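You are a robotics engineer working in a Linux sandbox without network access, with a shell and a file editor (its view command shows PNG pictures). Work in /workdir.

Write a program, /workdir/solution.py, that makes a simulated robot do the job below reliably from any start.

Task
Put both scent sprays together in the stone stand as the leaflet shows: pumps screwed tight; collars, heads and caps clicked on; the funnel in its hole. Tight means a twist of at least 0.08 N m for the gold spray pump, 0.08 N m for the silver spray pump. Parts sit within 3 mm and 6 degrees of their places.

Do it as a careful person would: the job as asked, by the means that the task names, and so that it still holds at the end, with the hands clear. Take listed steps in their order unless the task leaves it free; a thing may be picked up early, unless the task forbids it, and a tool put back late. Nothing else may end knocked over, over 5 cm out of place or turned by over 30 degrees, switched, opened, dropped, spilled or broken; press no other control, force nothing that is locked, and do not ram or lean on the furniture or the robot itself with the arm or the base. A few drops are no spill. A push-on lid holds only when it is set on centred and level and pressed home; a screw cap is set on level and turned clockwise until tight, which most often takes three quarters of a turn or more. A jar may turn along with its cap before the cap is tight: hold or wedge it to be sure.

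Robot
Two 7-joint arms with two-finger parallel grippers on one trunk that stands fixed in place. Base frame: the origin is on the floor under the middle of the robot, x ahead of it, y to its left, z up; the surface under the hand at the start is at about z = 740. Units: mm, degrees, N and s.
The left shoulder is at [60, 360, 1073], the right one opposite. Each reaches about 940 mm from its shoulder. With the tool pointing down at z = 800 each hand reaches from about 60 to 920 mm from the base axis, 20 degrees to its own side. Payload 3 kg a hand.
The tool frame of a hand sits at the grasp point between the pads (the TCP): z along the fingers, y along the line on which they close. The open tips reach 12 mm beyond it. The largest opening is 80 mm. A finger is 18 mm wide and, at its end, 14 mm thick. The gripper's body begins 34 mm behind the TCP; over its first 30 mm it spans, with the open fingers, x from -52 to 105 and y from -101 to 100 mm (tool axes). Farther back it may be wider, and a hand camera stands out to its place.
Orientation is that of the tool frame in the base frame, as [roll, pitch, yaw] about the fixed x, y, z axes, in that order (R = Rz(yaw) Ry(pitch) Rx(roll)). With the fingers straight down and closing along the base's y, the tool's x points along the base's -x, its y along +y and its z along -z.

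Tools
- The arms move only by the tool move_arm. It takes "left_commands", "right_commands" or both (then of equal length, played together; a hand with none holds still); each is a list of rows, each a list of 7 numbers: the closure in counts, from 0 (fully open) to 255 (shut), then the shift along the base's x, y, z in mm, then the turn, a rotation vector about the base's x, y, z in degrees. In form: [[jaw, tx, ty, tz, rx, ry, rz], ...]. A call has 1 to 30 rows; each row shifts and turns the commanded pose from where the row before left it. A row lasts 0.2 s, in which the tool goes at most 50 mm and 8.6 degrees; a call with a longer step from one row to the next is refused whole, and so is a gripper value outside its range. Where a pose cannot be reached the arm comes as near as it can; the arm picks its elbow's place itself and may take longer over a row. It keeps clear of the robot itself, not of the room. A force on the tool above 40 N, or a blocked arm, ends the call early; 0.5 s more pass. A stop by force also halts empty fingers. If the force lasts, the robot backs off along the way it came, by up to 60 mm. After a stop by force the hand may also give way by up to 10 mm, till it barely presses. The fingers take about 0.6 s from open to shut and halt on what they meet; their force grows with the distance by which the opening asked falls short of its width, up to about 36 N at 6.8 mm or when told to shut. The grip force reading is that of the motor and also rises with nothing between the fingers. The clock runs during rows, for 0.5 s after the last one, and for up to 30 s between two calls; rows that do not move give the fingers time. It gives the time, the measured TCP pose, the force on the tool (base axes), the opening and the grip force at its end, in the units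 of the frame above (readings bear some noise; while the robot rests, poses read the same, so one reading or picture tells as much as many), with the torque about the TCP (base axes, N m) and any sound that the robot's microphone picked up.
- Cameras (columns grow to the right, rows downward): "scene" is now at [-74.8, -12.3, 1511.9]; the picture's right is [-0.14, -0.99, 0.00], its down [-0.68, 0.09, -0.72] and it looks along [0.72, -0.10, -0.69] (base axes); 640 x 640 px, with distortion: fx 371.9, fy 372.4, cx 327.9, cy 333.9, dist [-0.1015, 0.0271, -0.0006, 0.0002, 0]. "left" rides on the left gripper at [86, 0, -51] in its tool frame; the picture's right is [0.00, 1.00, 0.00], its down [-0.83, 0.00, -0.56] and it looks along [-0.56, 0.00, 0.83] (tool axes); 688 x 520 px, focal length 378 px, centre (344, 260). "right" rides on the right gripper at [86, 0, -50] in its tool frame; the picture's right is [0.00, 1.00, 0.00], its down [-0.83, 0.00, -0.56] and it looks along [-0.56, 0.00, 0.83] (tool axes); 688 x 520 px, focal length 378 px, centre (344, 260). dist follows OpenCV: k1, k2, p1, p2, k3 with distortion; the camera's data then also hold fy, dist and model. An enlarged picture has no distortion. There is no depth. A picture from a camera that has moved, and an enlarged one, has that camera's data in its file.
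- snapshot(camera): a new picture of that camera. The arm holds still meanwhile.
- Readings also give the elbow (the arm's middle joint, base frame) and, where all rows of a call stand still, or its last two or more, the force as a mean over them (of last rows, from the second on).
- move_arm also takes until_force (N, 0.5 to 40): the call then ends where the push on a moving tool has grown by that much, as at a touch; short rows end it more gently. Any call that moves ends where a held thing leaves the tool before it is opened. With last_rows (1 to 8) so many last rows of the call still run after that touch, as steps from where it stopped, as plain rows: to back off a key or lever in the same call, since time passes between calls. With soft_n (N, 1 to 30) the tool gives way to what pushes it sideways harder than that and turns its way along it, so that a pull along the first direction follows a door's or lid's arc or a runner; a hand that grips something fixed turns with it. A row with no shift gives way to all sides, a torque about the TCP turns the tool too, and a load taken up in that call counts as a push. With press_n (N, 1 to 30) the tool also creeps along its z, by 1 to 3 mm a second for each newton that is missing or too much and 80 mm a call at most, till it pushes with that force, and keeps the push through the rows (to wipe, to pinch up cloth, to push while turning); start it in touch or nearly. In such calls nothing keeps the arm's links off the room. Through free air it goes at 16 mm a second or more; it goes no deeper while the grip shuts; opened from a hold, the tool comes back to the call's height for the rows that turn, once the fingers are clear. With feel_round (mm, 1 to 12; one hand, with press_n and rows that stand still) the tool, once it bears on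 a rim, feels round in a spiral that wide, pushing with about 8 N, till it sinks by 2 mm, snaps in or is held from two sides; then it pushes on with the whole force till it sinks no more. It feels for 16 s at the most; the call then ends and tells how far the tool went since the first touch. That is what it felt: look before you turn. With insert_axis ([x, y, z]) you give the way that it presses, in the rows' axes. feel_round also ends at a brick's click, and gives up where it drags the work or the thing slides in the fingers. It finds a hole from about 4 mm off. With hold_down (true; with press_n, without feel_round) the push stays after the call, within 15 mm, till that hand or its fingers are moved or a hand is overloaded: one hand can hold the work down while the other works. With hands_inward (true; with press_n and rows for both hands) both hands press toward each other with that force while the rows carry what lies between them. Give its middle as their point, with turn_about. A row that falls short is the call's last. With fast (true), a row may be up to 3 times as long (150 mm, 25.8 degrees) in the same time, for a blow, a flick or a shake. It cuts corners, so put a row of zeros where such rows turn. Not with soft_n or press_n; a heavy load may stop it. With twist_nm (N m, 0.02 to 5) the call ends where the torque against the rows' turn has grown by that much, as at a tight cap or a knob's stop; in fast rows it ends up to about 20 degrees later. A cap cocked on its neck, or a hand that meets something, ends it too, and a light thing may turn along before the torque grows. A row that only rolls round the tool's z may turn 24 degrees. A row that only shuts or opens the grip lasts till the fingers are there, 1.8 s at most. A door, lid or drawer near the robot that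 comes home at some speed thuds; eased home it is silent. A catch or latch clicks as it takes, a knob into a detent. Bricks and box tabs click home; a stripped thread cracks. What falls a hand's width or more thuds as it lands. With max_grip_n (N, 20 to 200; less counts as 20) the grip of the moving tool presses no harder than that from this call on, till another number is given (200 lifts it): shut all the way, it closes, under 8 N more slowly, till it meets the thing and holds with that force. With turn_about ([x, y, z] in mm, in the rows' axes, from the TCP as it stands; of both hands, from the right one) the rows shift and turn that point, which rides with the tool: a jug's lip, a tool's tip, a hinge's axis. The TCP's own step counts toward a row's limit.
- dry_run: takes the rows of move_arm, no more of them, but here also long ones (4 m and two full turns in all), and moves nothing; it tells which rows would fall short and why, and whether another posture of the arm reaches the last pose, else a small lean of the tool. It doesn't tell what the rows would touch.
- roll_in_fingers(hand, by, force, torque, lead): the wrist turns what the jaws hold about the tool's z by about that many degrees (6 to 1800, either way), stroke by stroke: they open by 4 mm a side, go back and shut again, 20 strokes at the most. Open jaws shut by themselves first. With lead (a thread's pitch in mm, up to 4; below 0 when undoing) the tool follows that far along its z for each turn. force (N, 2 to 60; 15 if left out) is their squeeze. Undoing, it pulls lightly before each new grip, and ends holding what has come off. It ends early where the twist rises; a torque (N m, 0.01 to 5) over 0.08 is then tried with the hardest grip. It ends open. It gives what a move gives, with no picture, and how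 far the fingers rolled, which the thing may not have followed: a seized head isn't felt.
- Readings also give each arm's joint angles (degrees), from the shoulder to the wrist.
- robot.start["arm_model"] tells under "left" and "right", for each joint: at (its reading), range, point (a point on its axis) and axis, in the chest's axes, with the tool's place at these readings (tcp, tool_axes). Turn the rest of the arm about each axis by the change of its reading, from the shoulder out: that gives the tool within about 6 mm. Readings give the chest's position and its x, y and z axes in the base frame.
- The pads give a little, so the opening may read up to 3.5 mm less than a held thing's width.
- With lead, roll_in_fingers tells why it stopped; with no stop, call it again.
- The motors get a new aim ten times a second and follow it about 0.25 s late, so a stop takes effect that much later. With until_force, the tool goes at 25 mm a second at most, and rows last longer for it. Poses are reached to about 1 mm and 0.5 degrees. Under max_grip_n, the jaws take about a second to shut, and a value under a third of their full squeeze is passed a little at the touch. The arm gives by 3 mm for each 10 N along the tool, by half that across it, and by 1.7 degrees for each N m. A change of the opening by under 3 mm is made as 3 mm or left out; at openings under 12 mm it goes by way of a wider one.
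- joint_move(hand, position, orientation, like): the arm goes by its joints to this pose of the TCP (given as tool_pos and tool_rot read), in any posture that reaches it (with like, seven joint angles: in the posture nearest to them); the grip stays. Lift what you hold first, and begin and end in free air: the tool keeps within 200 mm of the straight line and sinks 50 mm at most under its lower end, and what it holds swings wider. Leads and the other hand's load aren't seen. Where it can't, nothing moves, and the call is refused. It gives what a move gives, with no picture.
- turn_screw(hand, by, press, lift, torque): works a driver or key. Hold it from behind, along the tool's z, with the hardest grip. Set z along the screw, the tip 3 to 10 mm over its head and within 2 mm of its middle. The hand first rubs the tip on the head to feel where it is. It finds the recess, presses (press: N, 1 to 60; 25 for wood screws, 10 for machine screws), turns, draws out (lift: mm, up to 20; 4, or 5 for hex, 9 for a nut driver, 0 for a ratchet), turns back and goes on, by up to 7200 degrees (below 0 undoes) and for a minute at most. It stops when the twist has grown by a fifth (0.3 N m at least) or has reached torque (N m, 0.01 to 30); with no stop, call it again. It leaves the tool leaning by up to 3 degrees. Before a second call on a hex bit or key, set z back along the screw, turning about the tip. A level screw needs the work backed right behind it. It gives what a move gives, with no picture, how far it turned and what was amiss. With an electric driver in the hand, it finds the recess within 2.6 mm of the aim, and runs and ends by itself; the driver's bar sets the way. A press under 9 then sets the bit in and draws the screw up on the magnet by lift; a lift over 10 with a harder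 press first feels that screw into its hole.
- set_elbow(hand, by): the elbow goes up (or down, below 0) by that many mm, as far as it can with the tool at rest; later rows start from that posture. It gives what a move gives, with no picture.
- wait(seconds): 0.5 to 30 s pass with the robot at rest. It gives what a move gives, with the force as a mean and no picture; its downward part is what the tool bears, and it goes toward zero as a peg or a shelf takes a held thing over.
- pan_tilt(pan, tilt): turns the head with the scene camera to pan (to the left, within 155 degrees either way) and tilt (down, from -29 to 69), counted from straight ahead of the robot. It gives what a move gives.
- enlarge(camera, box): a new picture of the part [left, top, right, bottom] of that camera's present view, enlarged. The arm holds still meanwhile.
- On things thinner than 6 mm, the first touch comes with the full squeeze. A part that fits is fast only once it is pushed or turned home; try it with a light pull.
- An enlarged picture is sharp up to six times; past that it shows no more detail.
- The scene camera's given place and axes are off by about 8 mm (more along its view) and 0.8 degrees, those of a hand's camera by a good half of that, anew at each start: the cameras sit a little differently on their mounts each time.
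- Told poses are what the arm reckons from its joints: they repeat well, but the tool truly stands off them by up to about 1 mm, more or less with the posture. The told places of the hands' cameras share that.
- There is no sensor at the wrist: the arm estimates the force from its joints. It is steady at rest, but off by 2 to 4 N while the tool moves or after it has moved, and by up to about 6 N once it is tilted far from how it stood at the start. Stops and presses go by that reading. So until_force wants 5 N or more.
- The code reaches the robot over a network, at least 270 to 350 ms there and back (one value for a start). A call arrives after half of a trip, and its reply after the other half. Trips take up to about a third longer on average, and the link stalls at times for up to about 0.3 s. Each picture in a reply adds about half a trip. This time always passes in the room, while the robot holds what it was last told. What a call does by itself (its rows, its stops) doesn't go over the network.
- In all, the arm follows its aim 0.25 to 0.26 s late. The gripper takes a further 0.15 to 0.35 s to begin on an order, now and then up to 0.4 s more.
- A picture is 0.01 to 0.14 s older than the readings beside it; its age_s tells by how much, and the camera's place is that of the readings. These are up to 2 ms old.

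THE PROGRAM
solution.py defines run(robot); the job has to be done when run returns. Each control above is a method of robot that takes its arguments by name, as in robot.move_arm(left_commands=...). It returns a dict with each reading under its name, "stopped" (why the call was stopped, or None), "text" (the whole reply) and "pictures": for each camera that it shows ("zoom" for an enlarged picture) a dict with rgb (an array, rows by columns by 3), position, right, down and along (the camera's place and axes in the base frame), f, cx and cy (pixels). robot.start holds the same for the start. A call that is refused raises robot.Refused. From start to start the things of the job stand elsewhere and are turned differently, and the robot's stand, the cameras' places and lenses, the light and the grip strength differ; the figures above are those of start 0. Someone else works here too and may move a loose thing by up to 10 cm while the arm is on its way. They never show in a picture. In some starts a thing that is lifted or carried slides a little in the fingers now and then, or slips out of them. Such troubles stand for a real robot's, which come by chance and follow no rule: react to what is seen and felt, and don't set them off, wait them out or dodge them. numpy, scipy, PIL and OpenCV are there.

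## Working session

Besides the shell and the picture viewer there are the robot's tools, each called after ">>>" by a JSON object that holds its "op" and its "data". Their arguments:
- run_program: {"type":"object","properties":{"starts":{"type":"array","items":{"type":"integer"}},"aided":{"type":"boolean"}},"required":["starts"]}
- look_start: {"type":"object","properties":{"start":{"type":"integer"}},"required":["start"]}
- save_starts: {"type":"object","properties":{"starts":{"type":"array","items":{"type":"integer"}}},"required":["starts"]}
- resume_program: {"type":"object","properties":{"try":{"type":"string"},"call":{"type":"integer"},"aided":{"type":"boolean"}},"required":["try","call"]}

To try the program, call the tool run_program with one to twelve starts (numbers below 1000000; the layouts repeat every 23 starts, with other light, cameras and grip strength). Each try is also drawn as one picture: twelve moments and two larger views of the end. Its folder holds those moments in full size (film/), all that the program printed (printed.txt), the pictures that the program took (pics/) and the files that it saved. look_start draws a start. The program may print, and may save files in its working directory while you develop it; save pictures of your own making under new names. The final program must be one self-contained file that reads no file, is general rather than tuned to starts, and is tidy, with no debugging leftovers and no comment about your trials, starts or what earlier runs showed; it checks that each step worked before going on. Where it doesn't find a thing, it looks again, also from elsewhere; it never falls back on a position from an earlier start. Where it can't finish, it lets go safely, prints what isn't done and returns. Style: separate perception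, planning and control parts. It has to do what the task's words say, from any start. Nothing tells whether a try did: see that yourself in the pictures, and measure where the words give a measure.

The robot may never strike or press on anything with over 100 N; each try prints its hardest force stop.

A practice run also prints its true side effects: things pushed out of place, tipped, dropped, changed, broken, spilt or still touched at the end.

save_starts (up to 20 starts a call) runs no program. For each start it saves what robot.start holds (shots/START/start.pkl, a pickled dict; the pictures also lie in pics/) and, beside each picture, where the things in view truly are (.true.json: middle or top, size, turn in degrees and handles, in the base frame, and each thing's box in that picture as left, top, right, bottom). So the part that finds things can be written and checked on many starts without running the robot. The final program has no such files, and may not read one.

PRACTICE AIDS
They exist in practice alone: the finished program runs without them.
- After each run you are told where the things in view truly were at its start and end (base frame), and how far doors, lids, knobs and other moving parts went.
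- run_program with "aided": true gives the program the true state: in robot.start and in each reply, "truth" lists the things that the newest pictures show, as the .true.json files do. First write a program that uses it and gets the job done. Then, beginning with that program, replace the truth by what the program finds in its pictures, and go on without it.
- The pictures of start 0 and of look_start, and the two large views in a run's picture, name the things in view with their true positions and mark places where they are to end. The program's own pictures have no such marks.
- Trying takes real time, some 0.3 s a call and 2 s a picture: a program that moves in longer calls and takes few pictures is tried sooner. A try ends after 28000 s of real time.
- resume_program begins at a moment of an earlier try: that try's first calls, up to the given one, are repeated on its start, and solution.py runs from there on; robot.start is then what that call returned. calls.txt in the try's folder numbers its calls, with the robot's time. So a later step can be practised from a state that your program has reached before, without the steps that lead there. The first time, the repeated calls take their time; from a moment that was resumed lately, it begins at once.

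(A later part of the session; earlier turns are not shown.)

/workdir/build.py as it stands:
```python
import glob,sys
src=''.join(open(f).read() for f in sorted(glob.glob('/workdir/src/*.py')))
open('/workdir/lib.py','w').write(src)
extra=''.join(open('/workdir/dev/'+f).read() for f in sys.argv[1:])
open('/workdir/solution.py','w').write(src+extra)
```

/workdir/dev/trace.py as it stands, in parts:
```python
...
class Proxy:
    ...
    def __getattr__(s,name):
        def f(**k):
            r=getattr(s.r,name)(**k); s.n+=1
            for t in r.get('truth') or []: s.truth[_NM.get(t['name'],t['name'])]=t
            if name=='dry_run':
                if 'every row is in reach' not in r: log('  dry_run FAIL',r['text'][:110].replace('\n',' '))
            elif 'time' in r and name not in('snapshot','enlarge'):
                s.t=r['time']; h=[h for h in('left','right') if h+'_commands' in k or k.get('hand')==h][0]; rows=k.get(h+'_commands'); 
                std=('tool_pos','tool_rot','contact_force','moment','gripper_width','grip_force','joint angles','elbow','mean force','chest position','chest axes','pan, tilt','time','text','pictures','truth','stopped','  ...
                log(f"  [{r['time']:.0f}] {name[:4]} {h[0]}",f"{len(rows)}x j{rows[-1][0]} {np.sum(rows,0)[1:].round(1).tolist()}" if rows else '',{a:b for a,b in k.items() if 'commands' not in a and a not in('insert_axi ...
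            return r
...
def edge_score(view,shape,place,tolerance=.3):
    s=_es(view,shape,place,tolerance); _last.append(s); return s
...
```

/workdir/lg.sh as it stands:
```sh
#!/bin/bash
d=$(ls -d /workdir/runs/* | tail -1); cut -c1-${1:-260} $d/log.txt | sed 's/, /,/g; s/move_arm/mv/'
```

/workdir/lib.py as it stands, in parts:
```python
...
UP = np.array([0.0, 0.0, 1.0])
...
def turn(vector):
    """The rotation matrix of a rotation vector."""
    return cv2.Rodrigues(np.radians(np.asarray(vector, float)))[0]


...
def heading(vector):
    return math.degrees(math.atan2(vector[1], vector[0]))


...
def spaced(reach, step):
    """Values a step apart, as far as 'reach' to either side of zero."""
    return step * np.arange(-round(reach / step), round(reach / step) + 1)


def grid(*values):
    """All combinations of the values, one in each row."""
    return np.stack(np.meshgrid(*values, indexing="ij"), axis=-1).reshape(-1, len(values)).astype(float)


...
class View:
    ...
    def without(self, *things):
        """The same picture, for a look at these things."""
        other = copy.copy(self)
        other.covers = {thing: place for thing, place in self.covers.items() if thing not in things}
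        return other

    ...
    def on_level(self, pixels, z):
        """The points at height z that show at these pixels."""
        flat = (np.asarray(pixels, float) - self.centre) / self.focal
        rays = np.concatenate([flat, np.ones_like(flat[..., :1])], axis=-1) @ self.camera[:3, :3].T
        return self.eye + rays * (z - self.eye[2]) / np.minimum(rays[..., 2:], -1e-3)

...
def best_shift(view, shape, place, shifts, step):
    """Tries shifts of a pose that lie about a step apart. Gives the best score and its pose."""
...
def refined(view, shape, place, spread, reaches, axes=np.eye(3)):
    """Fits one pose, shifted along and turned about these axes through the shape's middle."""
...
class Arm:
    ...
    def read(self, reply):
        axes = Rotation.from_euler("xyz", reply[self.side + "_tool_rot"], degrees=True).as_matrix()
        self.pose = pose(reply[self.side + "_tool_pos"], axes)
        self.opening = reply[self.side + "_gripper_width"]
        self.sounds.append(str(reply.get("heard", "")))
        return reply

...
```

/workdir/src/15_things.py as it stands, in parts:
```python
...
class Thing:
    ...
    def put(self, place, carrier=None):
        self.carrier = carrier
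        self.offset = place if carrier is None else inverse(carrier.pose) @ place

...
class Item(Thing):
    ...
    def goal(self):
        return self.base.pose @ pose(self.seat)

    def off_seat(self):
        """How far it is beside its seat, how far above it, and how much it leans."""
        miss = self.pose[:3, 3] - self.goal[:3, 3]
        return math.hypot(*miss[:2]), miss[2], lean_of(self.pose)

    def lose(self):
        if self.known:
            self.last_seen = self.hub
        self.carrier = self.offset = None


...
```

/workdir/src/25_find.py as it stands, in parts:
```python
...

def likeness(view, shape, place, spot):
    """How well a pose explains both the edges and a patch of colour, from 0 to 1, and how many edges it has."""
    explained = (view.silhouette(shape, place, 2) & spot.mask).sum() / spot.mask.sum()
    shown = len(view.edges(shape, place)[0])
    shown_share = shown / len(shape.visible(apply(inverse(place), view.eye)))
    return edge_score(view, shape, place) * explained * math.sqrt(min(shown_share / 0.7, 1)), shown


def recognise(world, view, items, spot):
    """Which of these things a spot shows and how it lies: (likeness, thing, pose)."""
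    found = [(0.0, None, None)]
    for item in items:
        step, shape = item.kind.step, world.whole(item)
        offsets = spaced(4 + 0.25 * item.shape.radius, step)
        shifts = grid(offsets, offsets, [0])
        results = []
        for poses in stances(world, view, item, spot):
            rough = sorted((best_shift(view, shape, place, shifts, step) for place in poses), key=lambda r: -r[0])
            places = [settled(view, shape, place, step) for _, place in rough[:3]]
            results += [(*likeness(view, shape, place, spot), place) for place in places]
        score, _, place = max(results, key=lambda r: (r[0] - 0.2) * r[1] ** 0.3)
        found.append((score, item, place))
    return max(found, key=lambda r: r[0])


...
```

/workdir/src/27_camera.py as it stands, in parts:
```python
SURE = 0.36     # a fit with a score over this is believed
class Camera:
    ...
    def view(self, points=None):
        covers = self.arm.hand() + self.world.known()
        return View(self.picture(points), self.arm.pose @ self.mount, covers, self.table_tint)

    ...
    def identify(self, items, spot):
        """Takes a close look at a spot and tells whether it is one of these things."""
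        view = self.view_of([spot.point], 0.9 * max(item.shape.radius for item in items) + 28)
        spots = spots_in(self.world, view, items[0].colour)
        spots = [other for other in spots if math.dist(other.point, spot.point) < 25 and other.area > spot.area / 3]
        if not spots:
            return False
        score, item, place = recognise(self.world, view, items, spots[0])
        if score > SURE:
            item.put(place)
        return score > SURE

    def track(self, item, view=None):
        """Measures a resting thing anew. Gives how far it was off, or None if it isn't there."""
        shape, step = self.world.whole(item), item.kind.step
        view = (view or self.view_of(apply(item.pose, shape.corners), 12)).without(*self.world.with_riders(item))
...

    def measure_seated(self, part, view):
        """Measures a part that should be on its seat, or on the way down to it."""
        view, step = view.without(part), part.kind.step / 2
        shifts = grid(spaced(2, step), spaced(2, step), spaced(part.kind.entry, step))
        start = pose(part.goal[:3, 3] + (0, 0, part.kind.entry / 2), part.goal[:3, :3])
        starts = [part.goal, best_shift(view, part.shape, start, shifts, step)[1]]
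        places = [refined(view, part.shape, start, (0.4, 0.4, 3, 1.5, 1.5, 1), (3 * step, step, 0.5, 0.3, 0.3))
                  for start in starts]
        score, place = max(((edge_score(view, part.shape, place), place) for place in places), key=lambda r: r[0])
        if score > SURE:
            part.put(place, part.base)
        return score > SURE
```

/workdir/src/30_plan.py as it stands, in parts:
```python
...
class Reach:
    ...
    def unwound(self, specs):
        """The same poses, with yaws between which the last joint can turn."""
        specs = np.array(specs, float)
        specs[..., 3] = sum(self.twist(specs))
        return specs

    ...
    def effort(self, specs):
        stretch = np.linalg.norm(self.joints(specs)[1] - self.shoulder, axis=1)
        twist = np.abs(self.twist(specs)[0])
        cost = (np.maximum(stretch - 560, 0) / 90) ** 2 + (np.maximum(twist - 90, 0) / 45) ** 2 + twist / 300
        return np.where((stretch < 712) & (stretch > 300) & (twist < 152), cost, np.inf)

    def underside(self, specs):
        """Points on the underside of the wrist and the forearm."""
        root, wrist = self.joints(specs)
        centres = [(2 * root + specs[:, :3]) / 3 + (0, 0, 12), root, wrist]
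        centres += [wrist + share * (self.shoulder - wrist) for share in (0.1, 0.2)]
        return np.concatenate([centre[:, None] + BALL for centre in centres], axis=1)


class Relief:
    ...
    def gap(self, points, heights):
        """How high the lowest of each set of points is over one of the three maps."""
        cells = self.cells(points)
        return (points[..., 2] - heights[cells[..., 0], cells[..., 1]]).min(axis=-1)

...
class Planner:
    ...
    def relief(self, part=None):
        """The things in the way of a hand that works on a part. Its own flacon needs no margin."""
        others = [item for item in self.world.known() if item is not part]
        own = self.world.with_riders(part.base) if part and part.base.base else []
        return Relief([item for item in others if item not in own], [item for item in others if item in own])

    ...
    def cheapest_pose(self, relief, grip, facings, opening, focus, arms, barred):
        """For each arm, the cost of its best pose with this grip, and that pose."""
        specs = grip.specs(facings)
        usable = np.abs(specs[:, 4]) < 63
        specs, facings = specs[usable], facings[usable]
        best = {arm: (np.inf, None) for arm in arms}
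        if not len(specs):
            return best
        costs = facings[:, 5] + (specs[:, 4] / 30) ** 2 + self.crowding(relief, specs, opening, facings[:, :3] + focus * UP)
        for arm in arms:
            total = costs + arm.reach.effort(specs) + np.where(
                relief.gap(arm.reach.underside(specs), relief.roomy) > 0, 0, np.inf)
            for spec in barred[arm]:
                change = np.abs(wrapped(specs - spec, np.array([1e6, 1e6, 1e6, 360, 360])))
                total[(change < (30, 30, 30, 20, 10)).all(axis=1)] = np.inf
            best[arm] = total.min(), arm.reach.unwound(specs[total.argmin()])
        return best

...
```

```bash
cd /workdir && ./lg.sh 200 | sed -n '22,125p'
```

```text
 recog v17 ['silver pump'] a454 -> 0.54 silver pump [512.2,-67.8,750.6] lean 90.1 hd -170.4 T[474.0,-73.0] [740.0,761.0] tilt90 
plan pink flacon: right seat=True slant -7.5 o[-6.46  0.   51.28] c0.0 start [567.1 -81.1 791.5  79.   -7.5] end [487.8  84.9 799.8 123.8  -7.5] 
== take pink flacon 
  [49] move l 10x j0 [-51.3,369.3,9.9,0.6,-8.1,9.8]  -> [380.3,518.1,1050.3] F[2.0,1.4,-1.9] w79.9  
  [53] move r 13x j0 [186.3,437.6,-191.0,-3.7,5.4,88.9]  -> [566.6,-81.3,858.7] F[-0.2,0.6,-1.5] w79.9  
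 recog v19 ['pink flacon'] a2667 -> 0.66 pink flacon [565.8,-80.6,739.3] lean 0.0 hd 80.1 T[565.0,-83.0] [740.0,814.0] tilt0 
 track pink flacon v20 s0.64 moved 0.16 [565.7,-80.6,739.2] lean 0.0 hd 80.1 T[565.0,-83.0] [740.0,814.0] tilt0 
  [58] move r 1x j99 [0,0,0,0,0,0]  -> [565.4,-81.3,858.7] F[0.3,0.7,-1.6] w49.0  
  [59] move r 2x j99 [0.4,1.0,-22.9,-0.1,0.1,1.4]  -> [565.9,-79.8,835.9] F[-0.4,1.0,-0.1] w49.0  
  [62] move r 12x j99 [-0.1,-0.5,-45.0,-0.2,-0.3,-0.0] {'until_force': 7} -> [566.1,-80.0,790.5] F[-1.3,0.2,-1.0] w49.0  
 track pink flacon v21 s0.61 moved 0.52 [565.8,-80.2,739.4] lean 0.0 hd 80.6 T[565.0,-83.0] [740.0,814.0] tilt0 
  [65] move r 1x j255 [0,0,0,0,0,0]  -> [565.8,-80.2,789.7] F[-1.1,0.6,-0.4] w34.1  
 taken o[-6.51  0.1  49.85] 
== deliver right pink flacon
plan pink flacon: right seat=True slant -7.4 o[-6.51  0.1  49.85] c0.0 start None end [488.1  84.7 798.4 123.3  -7.4] 
  [66] move r 3x j255 [0.0,0.0,42.8,0.0,0.0,0.0]  -> [566.3,-80.8,832.9] F[-0.6,0.1,-2.4] w34.1  
  [68] move r 6x j255 [-78.2,165.5,-0.4,0.0,0.2,43.2]  -> [488.4,86.4,831.9] F[-0.7,1.6,-1.6] w34.1  
 track stone stand v22 s0.56 moved 2.18 [457.1,128.8,740.1] lean 0.0 hd 123.6 T[458.0,128.0] [740.0,766.0] tilt0 
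 held pink flacon v23 s0.68 True o[-4.99  0.32 48.59] slant -6.8 spin 0.3 T[490.0,84.0] [782.0,857.0] tilt0 
== line_up right pink flacon 123.8 21
  [71] move r 4x j255 [-2.7,0.0,-14.0,0.8,0.4,0.1] {'until_force': 7} -> [485.2,85.3,818.4] F[0.1,0.6,-1.0] w34.1  
 held pink flacon v24 s0.68 True o[-4.98  0.33 48.64] slant -6.7 spin 0.0 T[486.0,83.0] [768.0,843.0] tilt1 
 track stone stand v24 s0.59 moved 0.13 [457.1,128.7,740.1] lean 0.0 hd 123.6 T[458.0,128.0] [740.0,766.0] tilt0 
  [73] move r 1x j255 [0.5,0.9,-0.4,0.1,0.1,0.2] {'until_force': 7} -> [486.2,86.6,818.2] F[0.4,0.4,-1.8] w34.1  
 held pink flacon v25 s0.68 True o[-4.99  0.28 48.58] slant -6.8 spin -0.1 T[487.0,84.0] [768.0,843.0] tilt1 
 track stone stand v25 s0.59 moved 0.46 [457.0,129.2,740.1] lean 0.0 hd 123.6 T[458.0,128.0] [740.0,766.0] tilt0 
  [75] move r 1x j255 [-0.6,0.1,-0.3,-0.5,0.2,-0.2] {'until_force': 7} -> [485.1,86.5,817.9] F[0.2,0.4,-1.8] w34.1  
 held pink flacon v26 s0.68 True o[-4.98  0.25 48.58] slant -6.8 spin -0.1 T[486.0,84.0] [768.0,843.0] tilt1 
 track stone stand v26 s0.59 moved 0.44 [456.8,128.8,740.2] lean 0.0 hd 123.7 T[458.0,128.0] [740.0,766.0] tilt0 
  [77] move r 1x j255 [0.3,-0.2,0.1,0.0,-0.5,0.3] {'until_force': 7} -> [485.1,86.4,817.8] F[-0.3,0.0,-2.3] w34.1  
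 held pink flacon v27 s0.68 True o[-4.97  0.26 48.65] slant -6.7 spin -0.2 T[486.0,84.0] [768.0,842.0] tilt1 
 track stone stand v27 s0.59 moved 0.14 [456.8,128.8,740.3] lean 0.0 hd 123.6 T[458.0,128.0] [740.0,766.0] tilt0 
 lined up [-0.24  0.05 20.69] lean 0.3 
  [82] move r 15x j255 [0.0,0.0,-22.2,0.0,0.0,0.0] {'until_force': 7} -> [485.5,86.2,797.8] F[-0.1,1.0,0.4] w34.1 STOP stopped in row 15 (right hand): UF; the commanded pose now lies on the r
  [83] move r 1x j114 [0,0,0,0,0,0]  -> [485.5,86.1,797.8] F[-0.3,1.0,0.4] w43.9  
  [85] move r 6x j114 [0.0,0.0,45.1,0.0,0.0,0.0]  -> [485.7,86.4,842.8] F[-0.2,1.1,-0.8] w43.9  
== inspect right pink flacon
 track stone stand v28 s0.66 moved 0.54 [457.0,129.2,740.5] lean 0.1 hd 123.6 T[458.0,128.0] [740.0,766.0] tilt0 
 seated pink flacon v28 s0.65 True [ 1.11 -1.35  1.8 ] T[486.0,84.0] [748.0,822.0] tilt0 
plan blue flacon: left seat=True slant -7.5 o[-6.46  0.   51.28] c0.0 start [ 658.6   55.6  791.5 -148.3   -7.5] end [447.3 143.9 800.2 -56.4  -7.6] 
== take blue flacon 
  [87] move r 1x j114 [0.0,0.0,6.8,0.0,0.0,0.0]  -> [485.5,86.4,849.2] F[-0.6,0.9,-1.2] w43.9  
  [92] move r 17x j0 [-105.5,-606.4,200.8,4.6,-3.0,-133.9]  -> [379.9,-520.8,1050.1] F[-1.3,0.1,-1.2] w79.9  
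  [97] move l 20x j0 [278.3,-462.5,-191.5,5.0,1.9,-158.0]  -> [657.7,57.7,858.1] F[-0.1,1.3,-1.9] w79.9  
 recog v30 ['blue flacon'] a2491 -> 0.71 blue flacon [655.3,55.4,739.4] lean 0.0 hd 28.7 T[657.0,56.0] [740.0,814.0] tilt0 
 track blue flacon v31 s0.72 moved 0.48 [655.7,55.6,739.6] lean 0.1 hd 28.7 T[657.0,56.0] [740.0,814.0] tilt0 
  [101] move l 1x j99 [0,0,0,0,0,0]  -> [657.6,57.7,858.2] F[-0.1,1.3,-1.9] w49.0  
  [102] move l 2x j99 [-2.2,-2.2,-22.4,0.1,-0.1,-3.0]  -> [656.3,55.4,835.7] F[-0.6,0.0,0.4] w49.0  
  [105] move l 12x j99 [-0.9,0.1,-44.4,0.1,0.3,0.2] {'until_force': 7} -> [655.3,55.2,792.0] F[0.3,-0.7,0.0] w49.0  
 track blue flacon v32 s0.70 moved 0.59 [655.6,55.4,740.2] lean 0.1 hd 28.4 T[657.0,56.0] [740.0,814.0] tilt0 
  [108] move l 1x j255 [0,0,0,0,0,0]  -> [655.2,55.3,792.0] F[0.1,-0.6,0.0] w34.1  
 taken o[-6.5   0.12 51.42] 
== deliver left blue flacon
plan blue flacon: left seat=True slant -7.6 o[-6.5   0.12 51.42] c0.0 start None end [447.2 143.7 800.4 -56.2  -7.7] 
  [110] move l 7x j255 [0.0,0.0,97.1,0.0,0.0,0.0]  -> [654.6,55.1,888.3] F[0.9,0.0,-1.1] w34.1  
  [115] move l 12x j255 [-207.4,88.6,0.8,-0.2,-0.2,95.2]  -> [447.1,143.4,889.9] F[0.4,0.9,-1.5] w34.1  
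 track stone stand v33 s0.73 moved 2.43 [458.4,127.1,740.4] lean 0.1 hd 123.9 T[458.0,128.0] [740.0,766.0] tilt0 
 held blue flacon v34 s0.72 True o[-5.95  0.28 51.36] slant -6.3 spin -0.2 T[446.0,146.0] [838.0,912.0] tilt0 
== line_up left blue flacon -56.4 21
  [120] move l 18x j255 [0.9,-1.3,-68.8,-0.8,-0.7,0.2] {'until_force': 7} -> [448.9,141.8,821.5] F[-0.1,0.2,-0.6] w34.1  
 held blue flacon v35 s0.69 True o[-5.68  0.41 51.43] slant -6.1 spin -0.3 T[447.0,144.0] [769.0,844.0] tilt1 
 track stone stand v35 s0.71 moved 0.39 [458.7,127.0,740.5] lean 0.1 hd 123.8 T[458.0,128.0] [740.0,766.0] tilt0 
  [122] move l 1x j255 [-0.6,0.0,-0.2,-0.5,0.1,-0.1] {'until_force': 7} -> [448.8,142.0,821.3] F[-0.5,0.3,-0.8] w34.1  
 held blue flacon v36 s0.69 True o[-5.57  0.45 51.37] slant -6.1 spin -0.4 T[447.0,144.0] [769.0,844.0] tilt1 
 track stone stand v36 s0.71 moved 0.23 [458.6,127.2,740.5] lean 0.1 hd 123.8 T[458.0,128.0] [740.0,766.0] tilt0 
  [124] move l 1x j255 [-0.6,-0.1,-0.1,-0.0,-0.0,-0.1] {'until_force': 7} -> [447.7,141.0,820.9] F[0.0,0.0,-1.0] w34.1  
 held blue flacon v37 s0.69 True o[-5.58  0.48 51.36] slant -6.2 spin -0.4 T[446.0,143.0] [769.0,844.0] tilt1 
 track stone stand v37 s0.72 moved 0.18 [458.7,127.0,740.5] lean 0.1 hd 123.9 T[458.0,128.0] [740.0,766.0] tilt0 
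  [126] move l 1x j255 [0.6,0.7,0.2,0.0,0.0,0.5] {'until_force': 7} -> [447.9,142.3,821.8] F[0.5,0.3,-1.6] w34.1  
 held blue flacon v38 s0.69 True o[-5.62  0.44 51.35] slant -6.2 spin -0.5 T[446.0,144.0] [769.0,844.0] tilt1 
 track stone stand v38 s0.71 moved 0.24 [458.7,127.2,740.6] lean 0.0 hd 123.8 T[458.0,128.0] [740.0,766.0] tilt0 
  [128] move l 1x j255 [0.5,-0.4,-0.6,0.1,0.1,0.0] {'until_force': 7} -> [448.9,141.9,820.9] F[-0.1,0.3,-1.9] w34.1  
 held blue flacon v39 s0.69 True o[-5.54  0.44 51.35] slant -6.1 spin -0.4 T[447.0,144.0] [769.0,843.0] tilt1 
 track stone stand v39 s0.71 moved 0.24 [458.8,127.0,740.5] lean 0.0 hd 123.8 T[458.0,128.0] [740.0,766.0] tilt0 
 lined up [ 0.43  0.18 20.7 ] lean 0.2 (1.2s)
  [132] move l 15x j255 [0.0,0.0,-22.2,0.0,0.0,0.0] {'until_force': 7} -> [449.2,141.5,800.2] F[0.2,1.3,-0.4] w34.1 STOP stopped in row 15 (left hand): UF; the commanded pose now lies on the 
  [134] move l 1x j114 [0,0,0,0,0,0]  -> [449.2,141.5,800.2] F[0.3,0.6,-0.4] w43.9  
  [136] move l 6x j114 [0.0,0.0,42.4,0.0,0.0,0.0]  -> [448.7,141.8,842.5] F[0.8,0.1,-1.4] w43.9  
== inspect left blue flacon
 track stone stand v40 s0.64 moved 0.61 [458.6,127.6,740.6] lean 0.1 hd 123.9 T[458.0,128.0] [740.0,766.0] tilt0 
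 seated blue flacon v40 s0.65 True [ 2.54 -2.39  1.06] T[448.0,143.0] [748.0,822.0] tilt0 
PRINT blue flacon: it isn't on its seat
  [139] move l 7x j0 [-18.7,8.2,197.5,0.8,1.5,55.7]  -> [430.2,149.9,1040.7] F[0.0,0.0,-1.2] w79.9  
 recog v42 ['blue flacon'] a1932 -> 0.61 blue flacon [452.8,142.3,740.0] lean 0.0 hd 34.7 T[448.0,143.0] [748.0,822.0] tilt0 
plan blue flacon: right seat=True slant -7.5 o[-6.46  0.   51.28] c0.0 start [452.6 142.5 791.7 124.7  -7.5] end [448.5 142.7 800.3 123.9  -7.4] 
== take blue flacon 
  [144] move l 10x j0 [-50.2,370.1,9.3,0.8,-7.9,9.7]  -> [379.5,520.3,1049.5] F[-0.8,0.9,-1.2] w79.9  
  [149] move r 18x j0 [72.7,663.3,-191.1,-5.1,3.1,134.9]  -> [451.3,144.3,859.1] F[-0.7,1.0,-0.5] w79.9  
 recog v44 ['blue flacon'] a3039 -> 0.59 blue flacon [442.5,149.3,740.2] lean 0.0 hd 34.6 T[448.0,143.0] [748.0,822.0] tilt0 
 track blue flacon v45 s0.54 moved 0.18 [442.6,149.4,740.2] lean 0.0 hd 34.4 T[448.0,143.0] [748.0,822.0] tilt0 
PRINT blue flacon: it lies otherwise than planned
plan blue flacon: left seat=True slant -7.5 o[-6.46  0.   51.28] c0.0 start [442.8 149.2 791.9 -55.6  -7.5] end [448.8 142.3 800.3 -56.1  -7.6] 
== take blue flacon 
  [157] move r 18x j0 [-71.3,-664.3,190.9,5.0,-3.1,-135.0]  -> [379.4,-521.0,1050.2] F[-0.7,0.1,-2.2] w79.9  
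  [160] move l 11x j0 [63.3,-371.1,-190.3,2.9,6.3,-65.5]  -> [443.8,150.7,859.1] F[0.3,0.0,-1.9] w79.9  
 recog v47 ['blue flacon'] a2320 -> 0.56 blue flacon [453.7,135.3,740.2] lean 0.0 hd 34.2 T[448.0,143.0] [748.0,822.0] tilt0 
 track blue flacon v48 s0.54 moved 0.27 [453.6,135.4,740.4] lean 0.0 hd 34.5 T[448.0,143.0] [748.0,822.0] tilt0 
PRINT blue flacon: it lies otherwise than planned
plan blue flacon: right seat=True slant -7.5 o[-6.46  0.   51.28] c0.0 start [453.5 135.7 792.1 124.5  -7.5] end [448.5 142.7 800.3 123.9  -7.4] 
== take blue flacon 
  [168] move l 11x j0 [-63.8,369.3,190.9,-2.8,-6.3,65.8]  -> [380.7,518.8,1050.0] F[0.4,1.8,-0.9] w79.9  
  [172] move r 18x j0 [74.1,656.7,-190.8,-5.3,3.4,134.8]  -> [453.2,137.0,859.0] F[-1.1,-0.4,-1.1] w79.9  
 recog v50 ['blue flacon'] a3089 -> 0.57 blue flacon [442.0,150.3,740.2] lean 0.0 hd 35.9 T[448.0,143.0] [748.0,822.0] tilt0 
 track blue flacon v51 s0.54 moved 0.37 [442.3,150.1,740.2] lean 0.0 hd 34.5 T[448.0,143.0] [748.0,822.0] tilt0 
```

```bash
cd /workdir && export OMP_NUM_THREADS=1 && python3 rv.py 16 28,40,39,32 2 800
```

```text
(no output)
```

View /workdir/tmp/m.png

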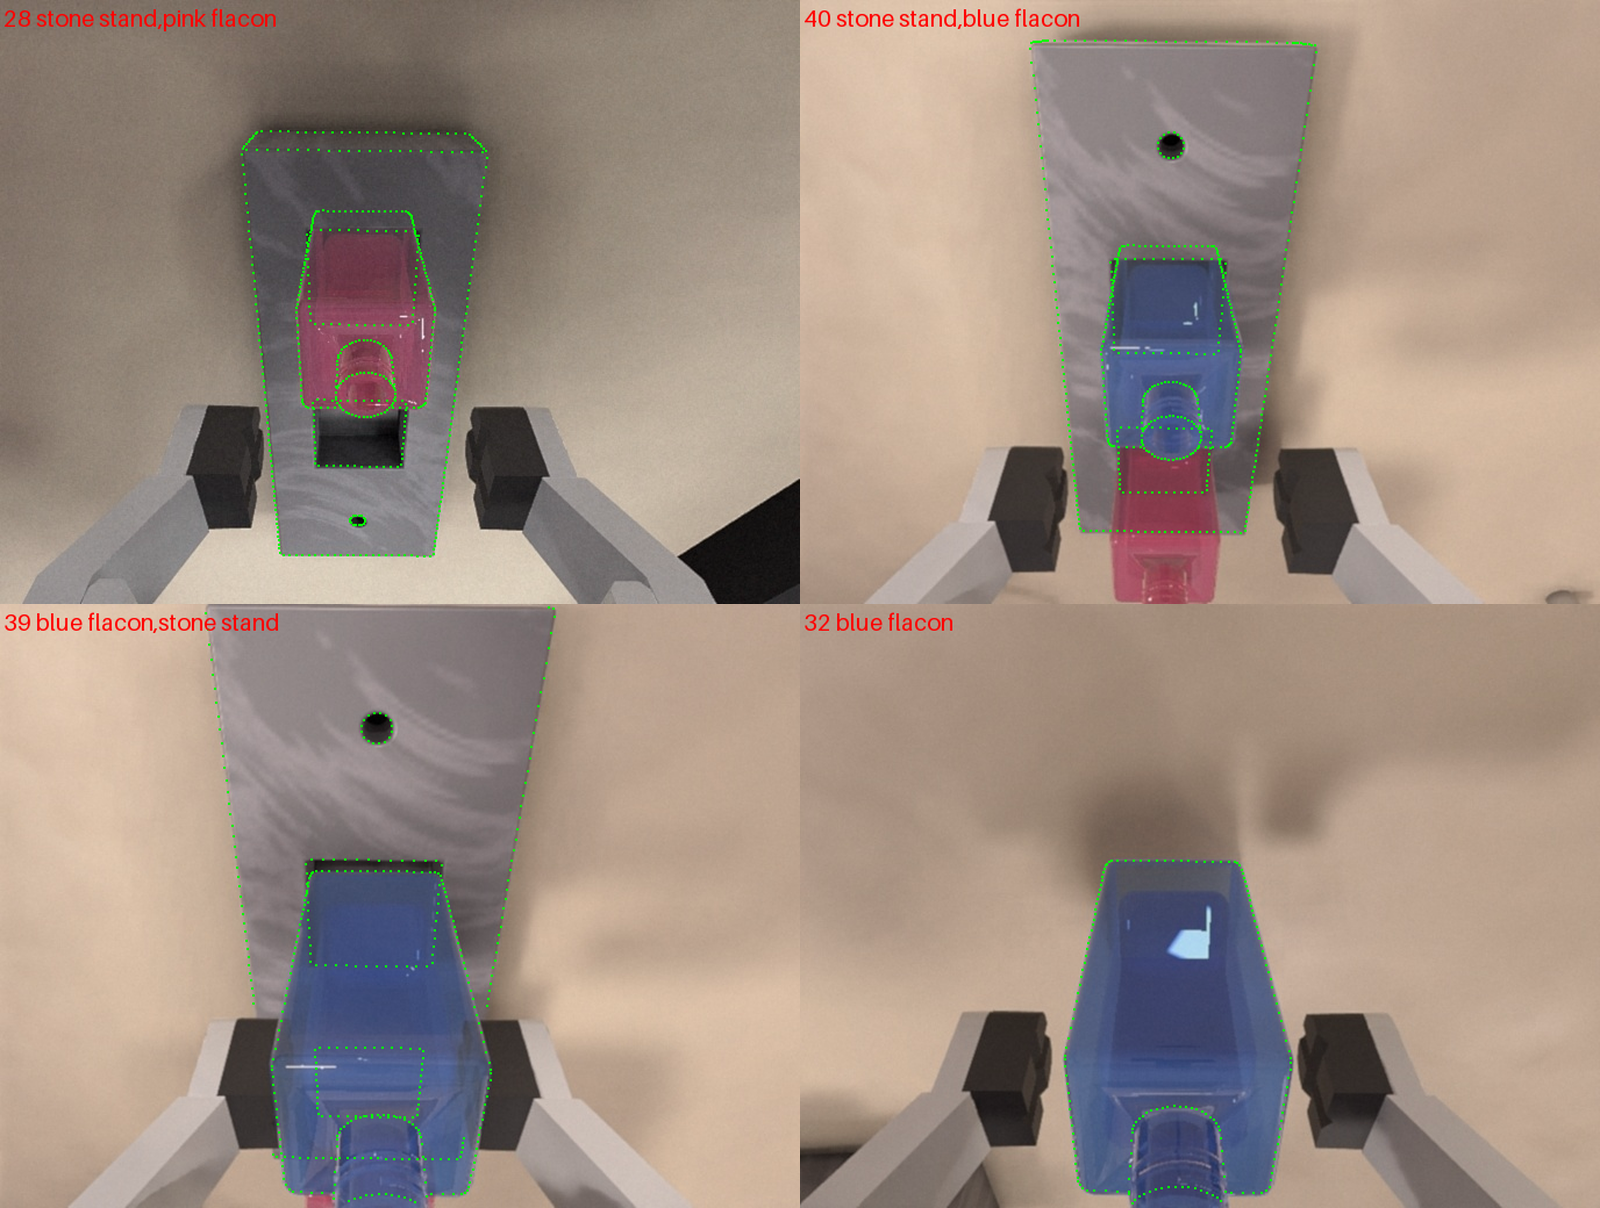

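```bash
cd /workdir && python3 - <<'E'
s=open('src/27_camera.py').read()
old=s[s.index('    def measure_seated'):]
new='''    def measure_seated(self, part, view):
        """Measures a part that should be on its seat, or on the way down to it."""
        score, place = on_axis(view.without(part), part)
        if score > SURE:
            part.put(place, part.base)
        return score > SURE
'''
s=s.replace(old,new)
s=s.replace('''        if score > SURE:
            item.put(place)
        return score > SURE

    def track''','''        if score > SURE:
            item.put(place)
            if item.base and item.base.known and item.is_on_seat():
                item.put(place, item.base)
        return score > SURE

    def track''')
open('src/27_camera.py','w').write(s)
s=open('src/25_find.py').read()
s=s.replace('''def likeness(''','''def on_axis(view, part):
    """Fits a part over its seat. One picture tells its height only if it is taken to be on the seat's axis."""
    step, axes = part.kind.step / 2, turn([0, 0, heading(view.eye - part.goal[:3, 3])])
    shifts = (grid([0], spaced(2, step), spaced(part.kind.entry, step)) + part.kind.entry / 2 * UP) @ axes.T
    places = [refined(view, part.shape, start, (0.001, 1, 3, 2, 0.05, 1), (3 * step, step, 0.5, 0.3, 0.3), axes)
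              for start in (part.goal, best_shift(view, part.shape, part.goal, shifts, step)[1])]
    return max(((edge_score(view, part.shape, place), place) for place in places), key=lambda r: r[0])


def likeness(''').replace('''        score, _, place = max(results''','''        if item.base and item.base.known and math.dist(view.on_level(spot.pixel, item.goal[2, 3] + item.kind.hub)[:2],
                                                       item.goal[:2, 3]) < 20:
            score, shown = likeness(view, shape, on_axis(view, item)[1], spot)
            results.append((1.15 * score, 2 * shown, on_axis(view, item)[1]))
        score, _, place = max(results''')
open('src/25_find.py','w').write(s)
s=open('src/15_things.py').read()
s=s.replace('''    def lose(self):''','''    def is_on_seat(self):
        """Whether it has gone into or onto its seat, fastened or not."""
        beside, above, lean = self.off_seat()
        return beside < 2.5 and -3 < above < self.kind.loose + 1.5 and lean < 12

    def lose(self):''')
open('src/15_things.py','w').write(s)
s=open('src/30_plan.py').read()
s=s.replace('''            total = costs + arm.reach.effort(specs) + np.where(
                relief.gap(arm.reach.underside(specs), relief.roomy) > 0, 0, np.inf)
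''','''            total = costs + arm.reach.effort(specs) + np.linalg.norm(arm.reach.unwound(specs) - arm.spec, axis=1) / 1500
            total[relief.gap(arm.reach.underside(specs), relief.roomy) < 0] = np.inf
''')
open('src/30_plan.py','w').write(s)
s=open('dev/trace.py').read()
s=s.replace("""str(r['stopped']).replace('the force on the tool changed by as much as was asked','UF')""","""str(r['stopped']).replace('the force on the tool changed by as much as was asked','UF').split('hand):')[-1].split('; the commanded')[0]""")
open('dev/trace.py','w').write(s)
E
python3 build.py trace.py
```

```text
(no output)
```

>>> {"op": "run_program", "data": {"starts": [0], "aided": true}}

```text
start 0: the program ran to its end; ended at 602 s after 450 calls; force stops 0; side effects: none; picture: runs/017_start0/film.png
truly, at the start (base frame, mm): stone stand middle [458.0, 128.0, 753.0], turned 124.0 degrees; pink flacon middle [565.0, -83.0, 777.0], turned -10.0 degrees; blue flacon middle [657.0, 56.0, 777.0], turned -151.0 degrees; little funnel middle [735.0, -325.0, 800.0], turned -90.0 degrees; gold spray pump middle [551.0, -290.0, 751.0], turned 81.0 degrees; gold collar middle [718.0, 211.0, 747.0], turned -94.0 degrees; gold spray head middle [766.0, -63.0, 748.0], turned -113.0 degrees; red flacon cap middle [667.0, -328.0, 758.0], turned 179.0 degrees; silver spray pump middle [474.0, -73.0, 751.0], turned 10.0 degrees; silver collar middle [804.0, 332.0, 747.0], turned -63.0 degrees; silver spray head middle [745.0, 102.0, 748.0], turned 163.0 degrees; blue flacon cap middle [707.0, -141.0, 758.0], turned 92.0 degrees; scent spray leaflet middle [918.0, -95.0, 873.0], turned -88.0 degrees
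truly, at the end (base frame, mm): stone stand middle [458.0, 128.0, 753.0], turned 124.0 degrees; pink flacon middle [486.0, 84.0, 785.0], turned 34.0 degrees; blue flacon middle [447.0, 142.0, 785.0], turned -146.0 degrees; little funnel middle [735.0, -325.0, 800.0], turned -90.0 degrees; gold spray pump middle [486.0, 84.0, 798.0], turned -135.0 degrees; gold collar middle [718.0, 211.0, 747.0], turned -94.0 degrees; gold spray head middle [766.0, -63.0, 748.0], turned -113.0 degrees; red flacon cap middle [667.0, -328.0, 758.0], turned 179.0 degrees; silver spray pump middle [360.0, -22.0, 750.0], turned 1.0 degrees; silver collar middle [804.0, 332.0, 747.0], turned -63.0 degrees; silver spray head middle [745.0, 102.0, 748.0], turned 163.0 degrees; blue flacon cap middle [707.0, -141.0, 758.0], turned 92.0 degrees
gold pump: it slipped out of the fingers
gold pump: it lies otherwise than planned
silver pump: the silver pump isn't where it was
silver pump: it lies otherwise than planned
silver pump: the right hand didn't get there (out of reach)
silver pump: it lies otherwise than planned
silver pump: the right hand didn't get there (out of reach)
silver pump: it lies otherwise than planned
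silver pump: the right hand didn't get there (out of reach)
silver pump: it lies otherwise than planned
silver pump: the right hand didn't get there (out of reach)
silver pump: it lies otherwise than planned
silver pump: the right hand didn't get there (out of reach)
silver pump: it lies otherwise than planned
silver pump: the right hand didn't get there (out of reach)
^^^^^^^^^^^
  File "solution.py", line 1302, in fly
    arm.move(above_goal)
    ~~~~~~~~^^^^^^^^^^^^
  File "solution.py", line 1237, in move
    raise Setback(f"the {self.side} hand didn't get there ({stopped or 'out of reach'})")
<run_path>.Setback: the right hand didn't get there (out of reach)
```

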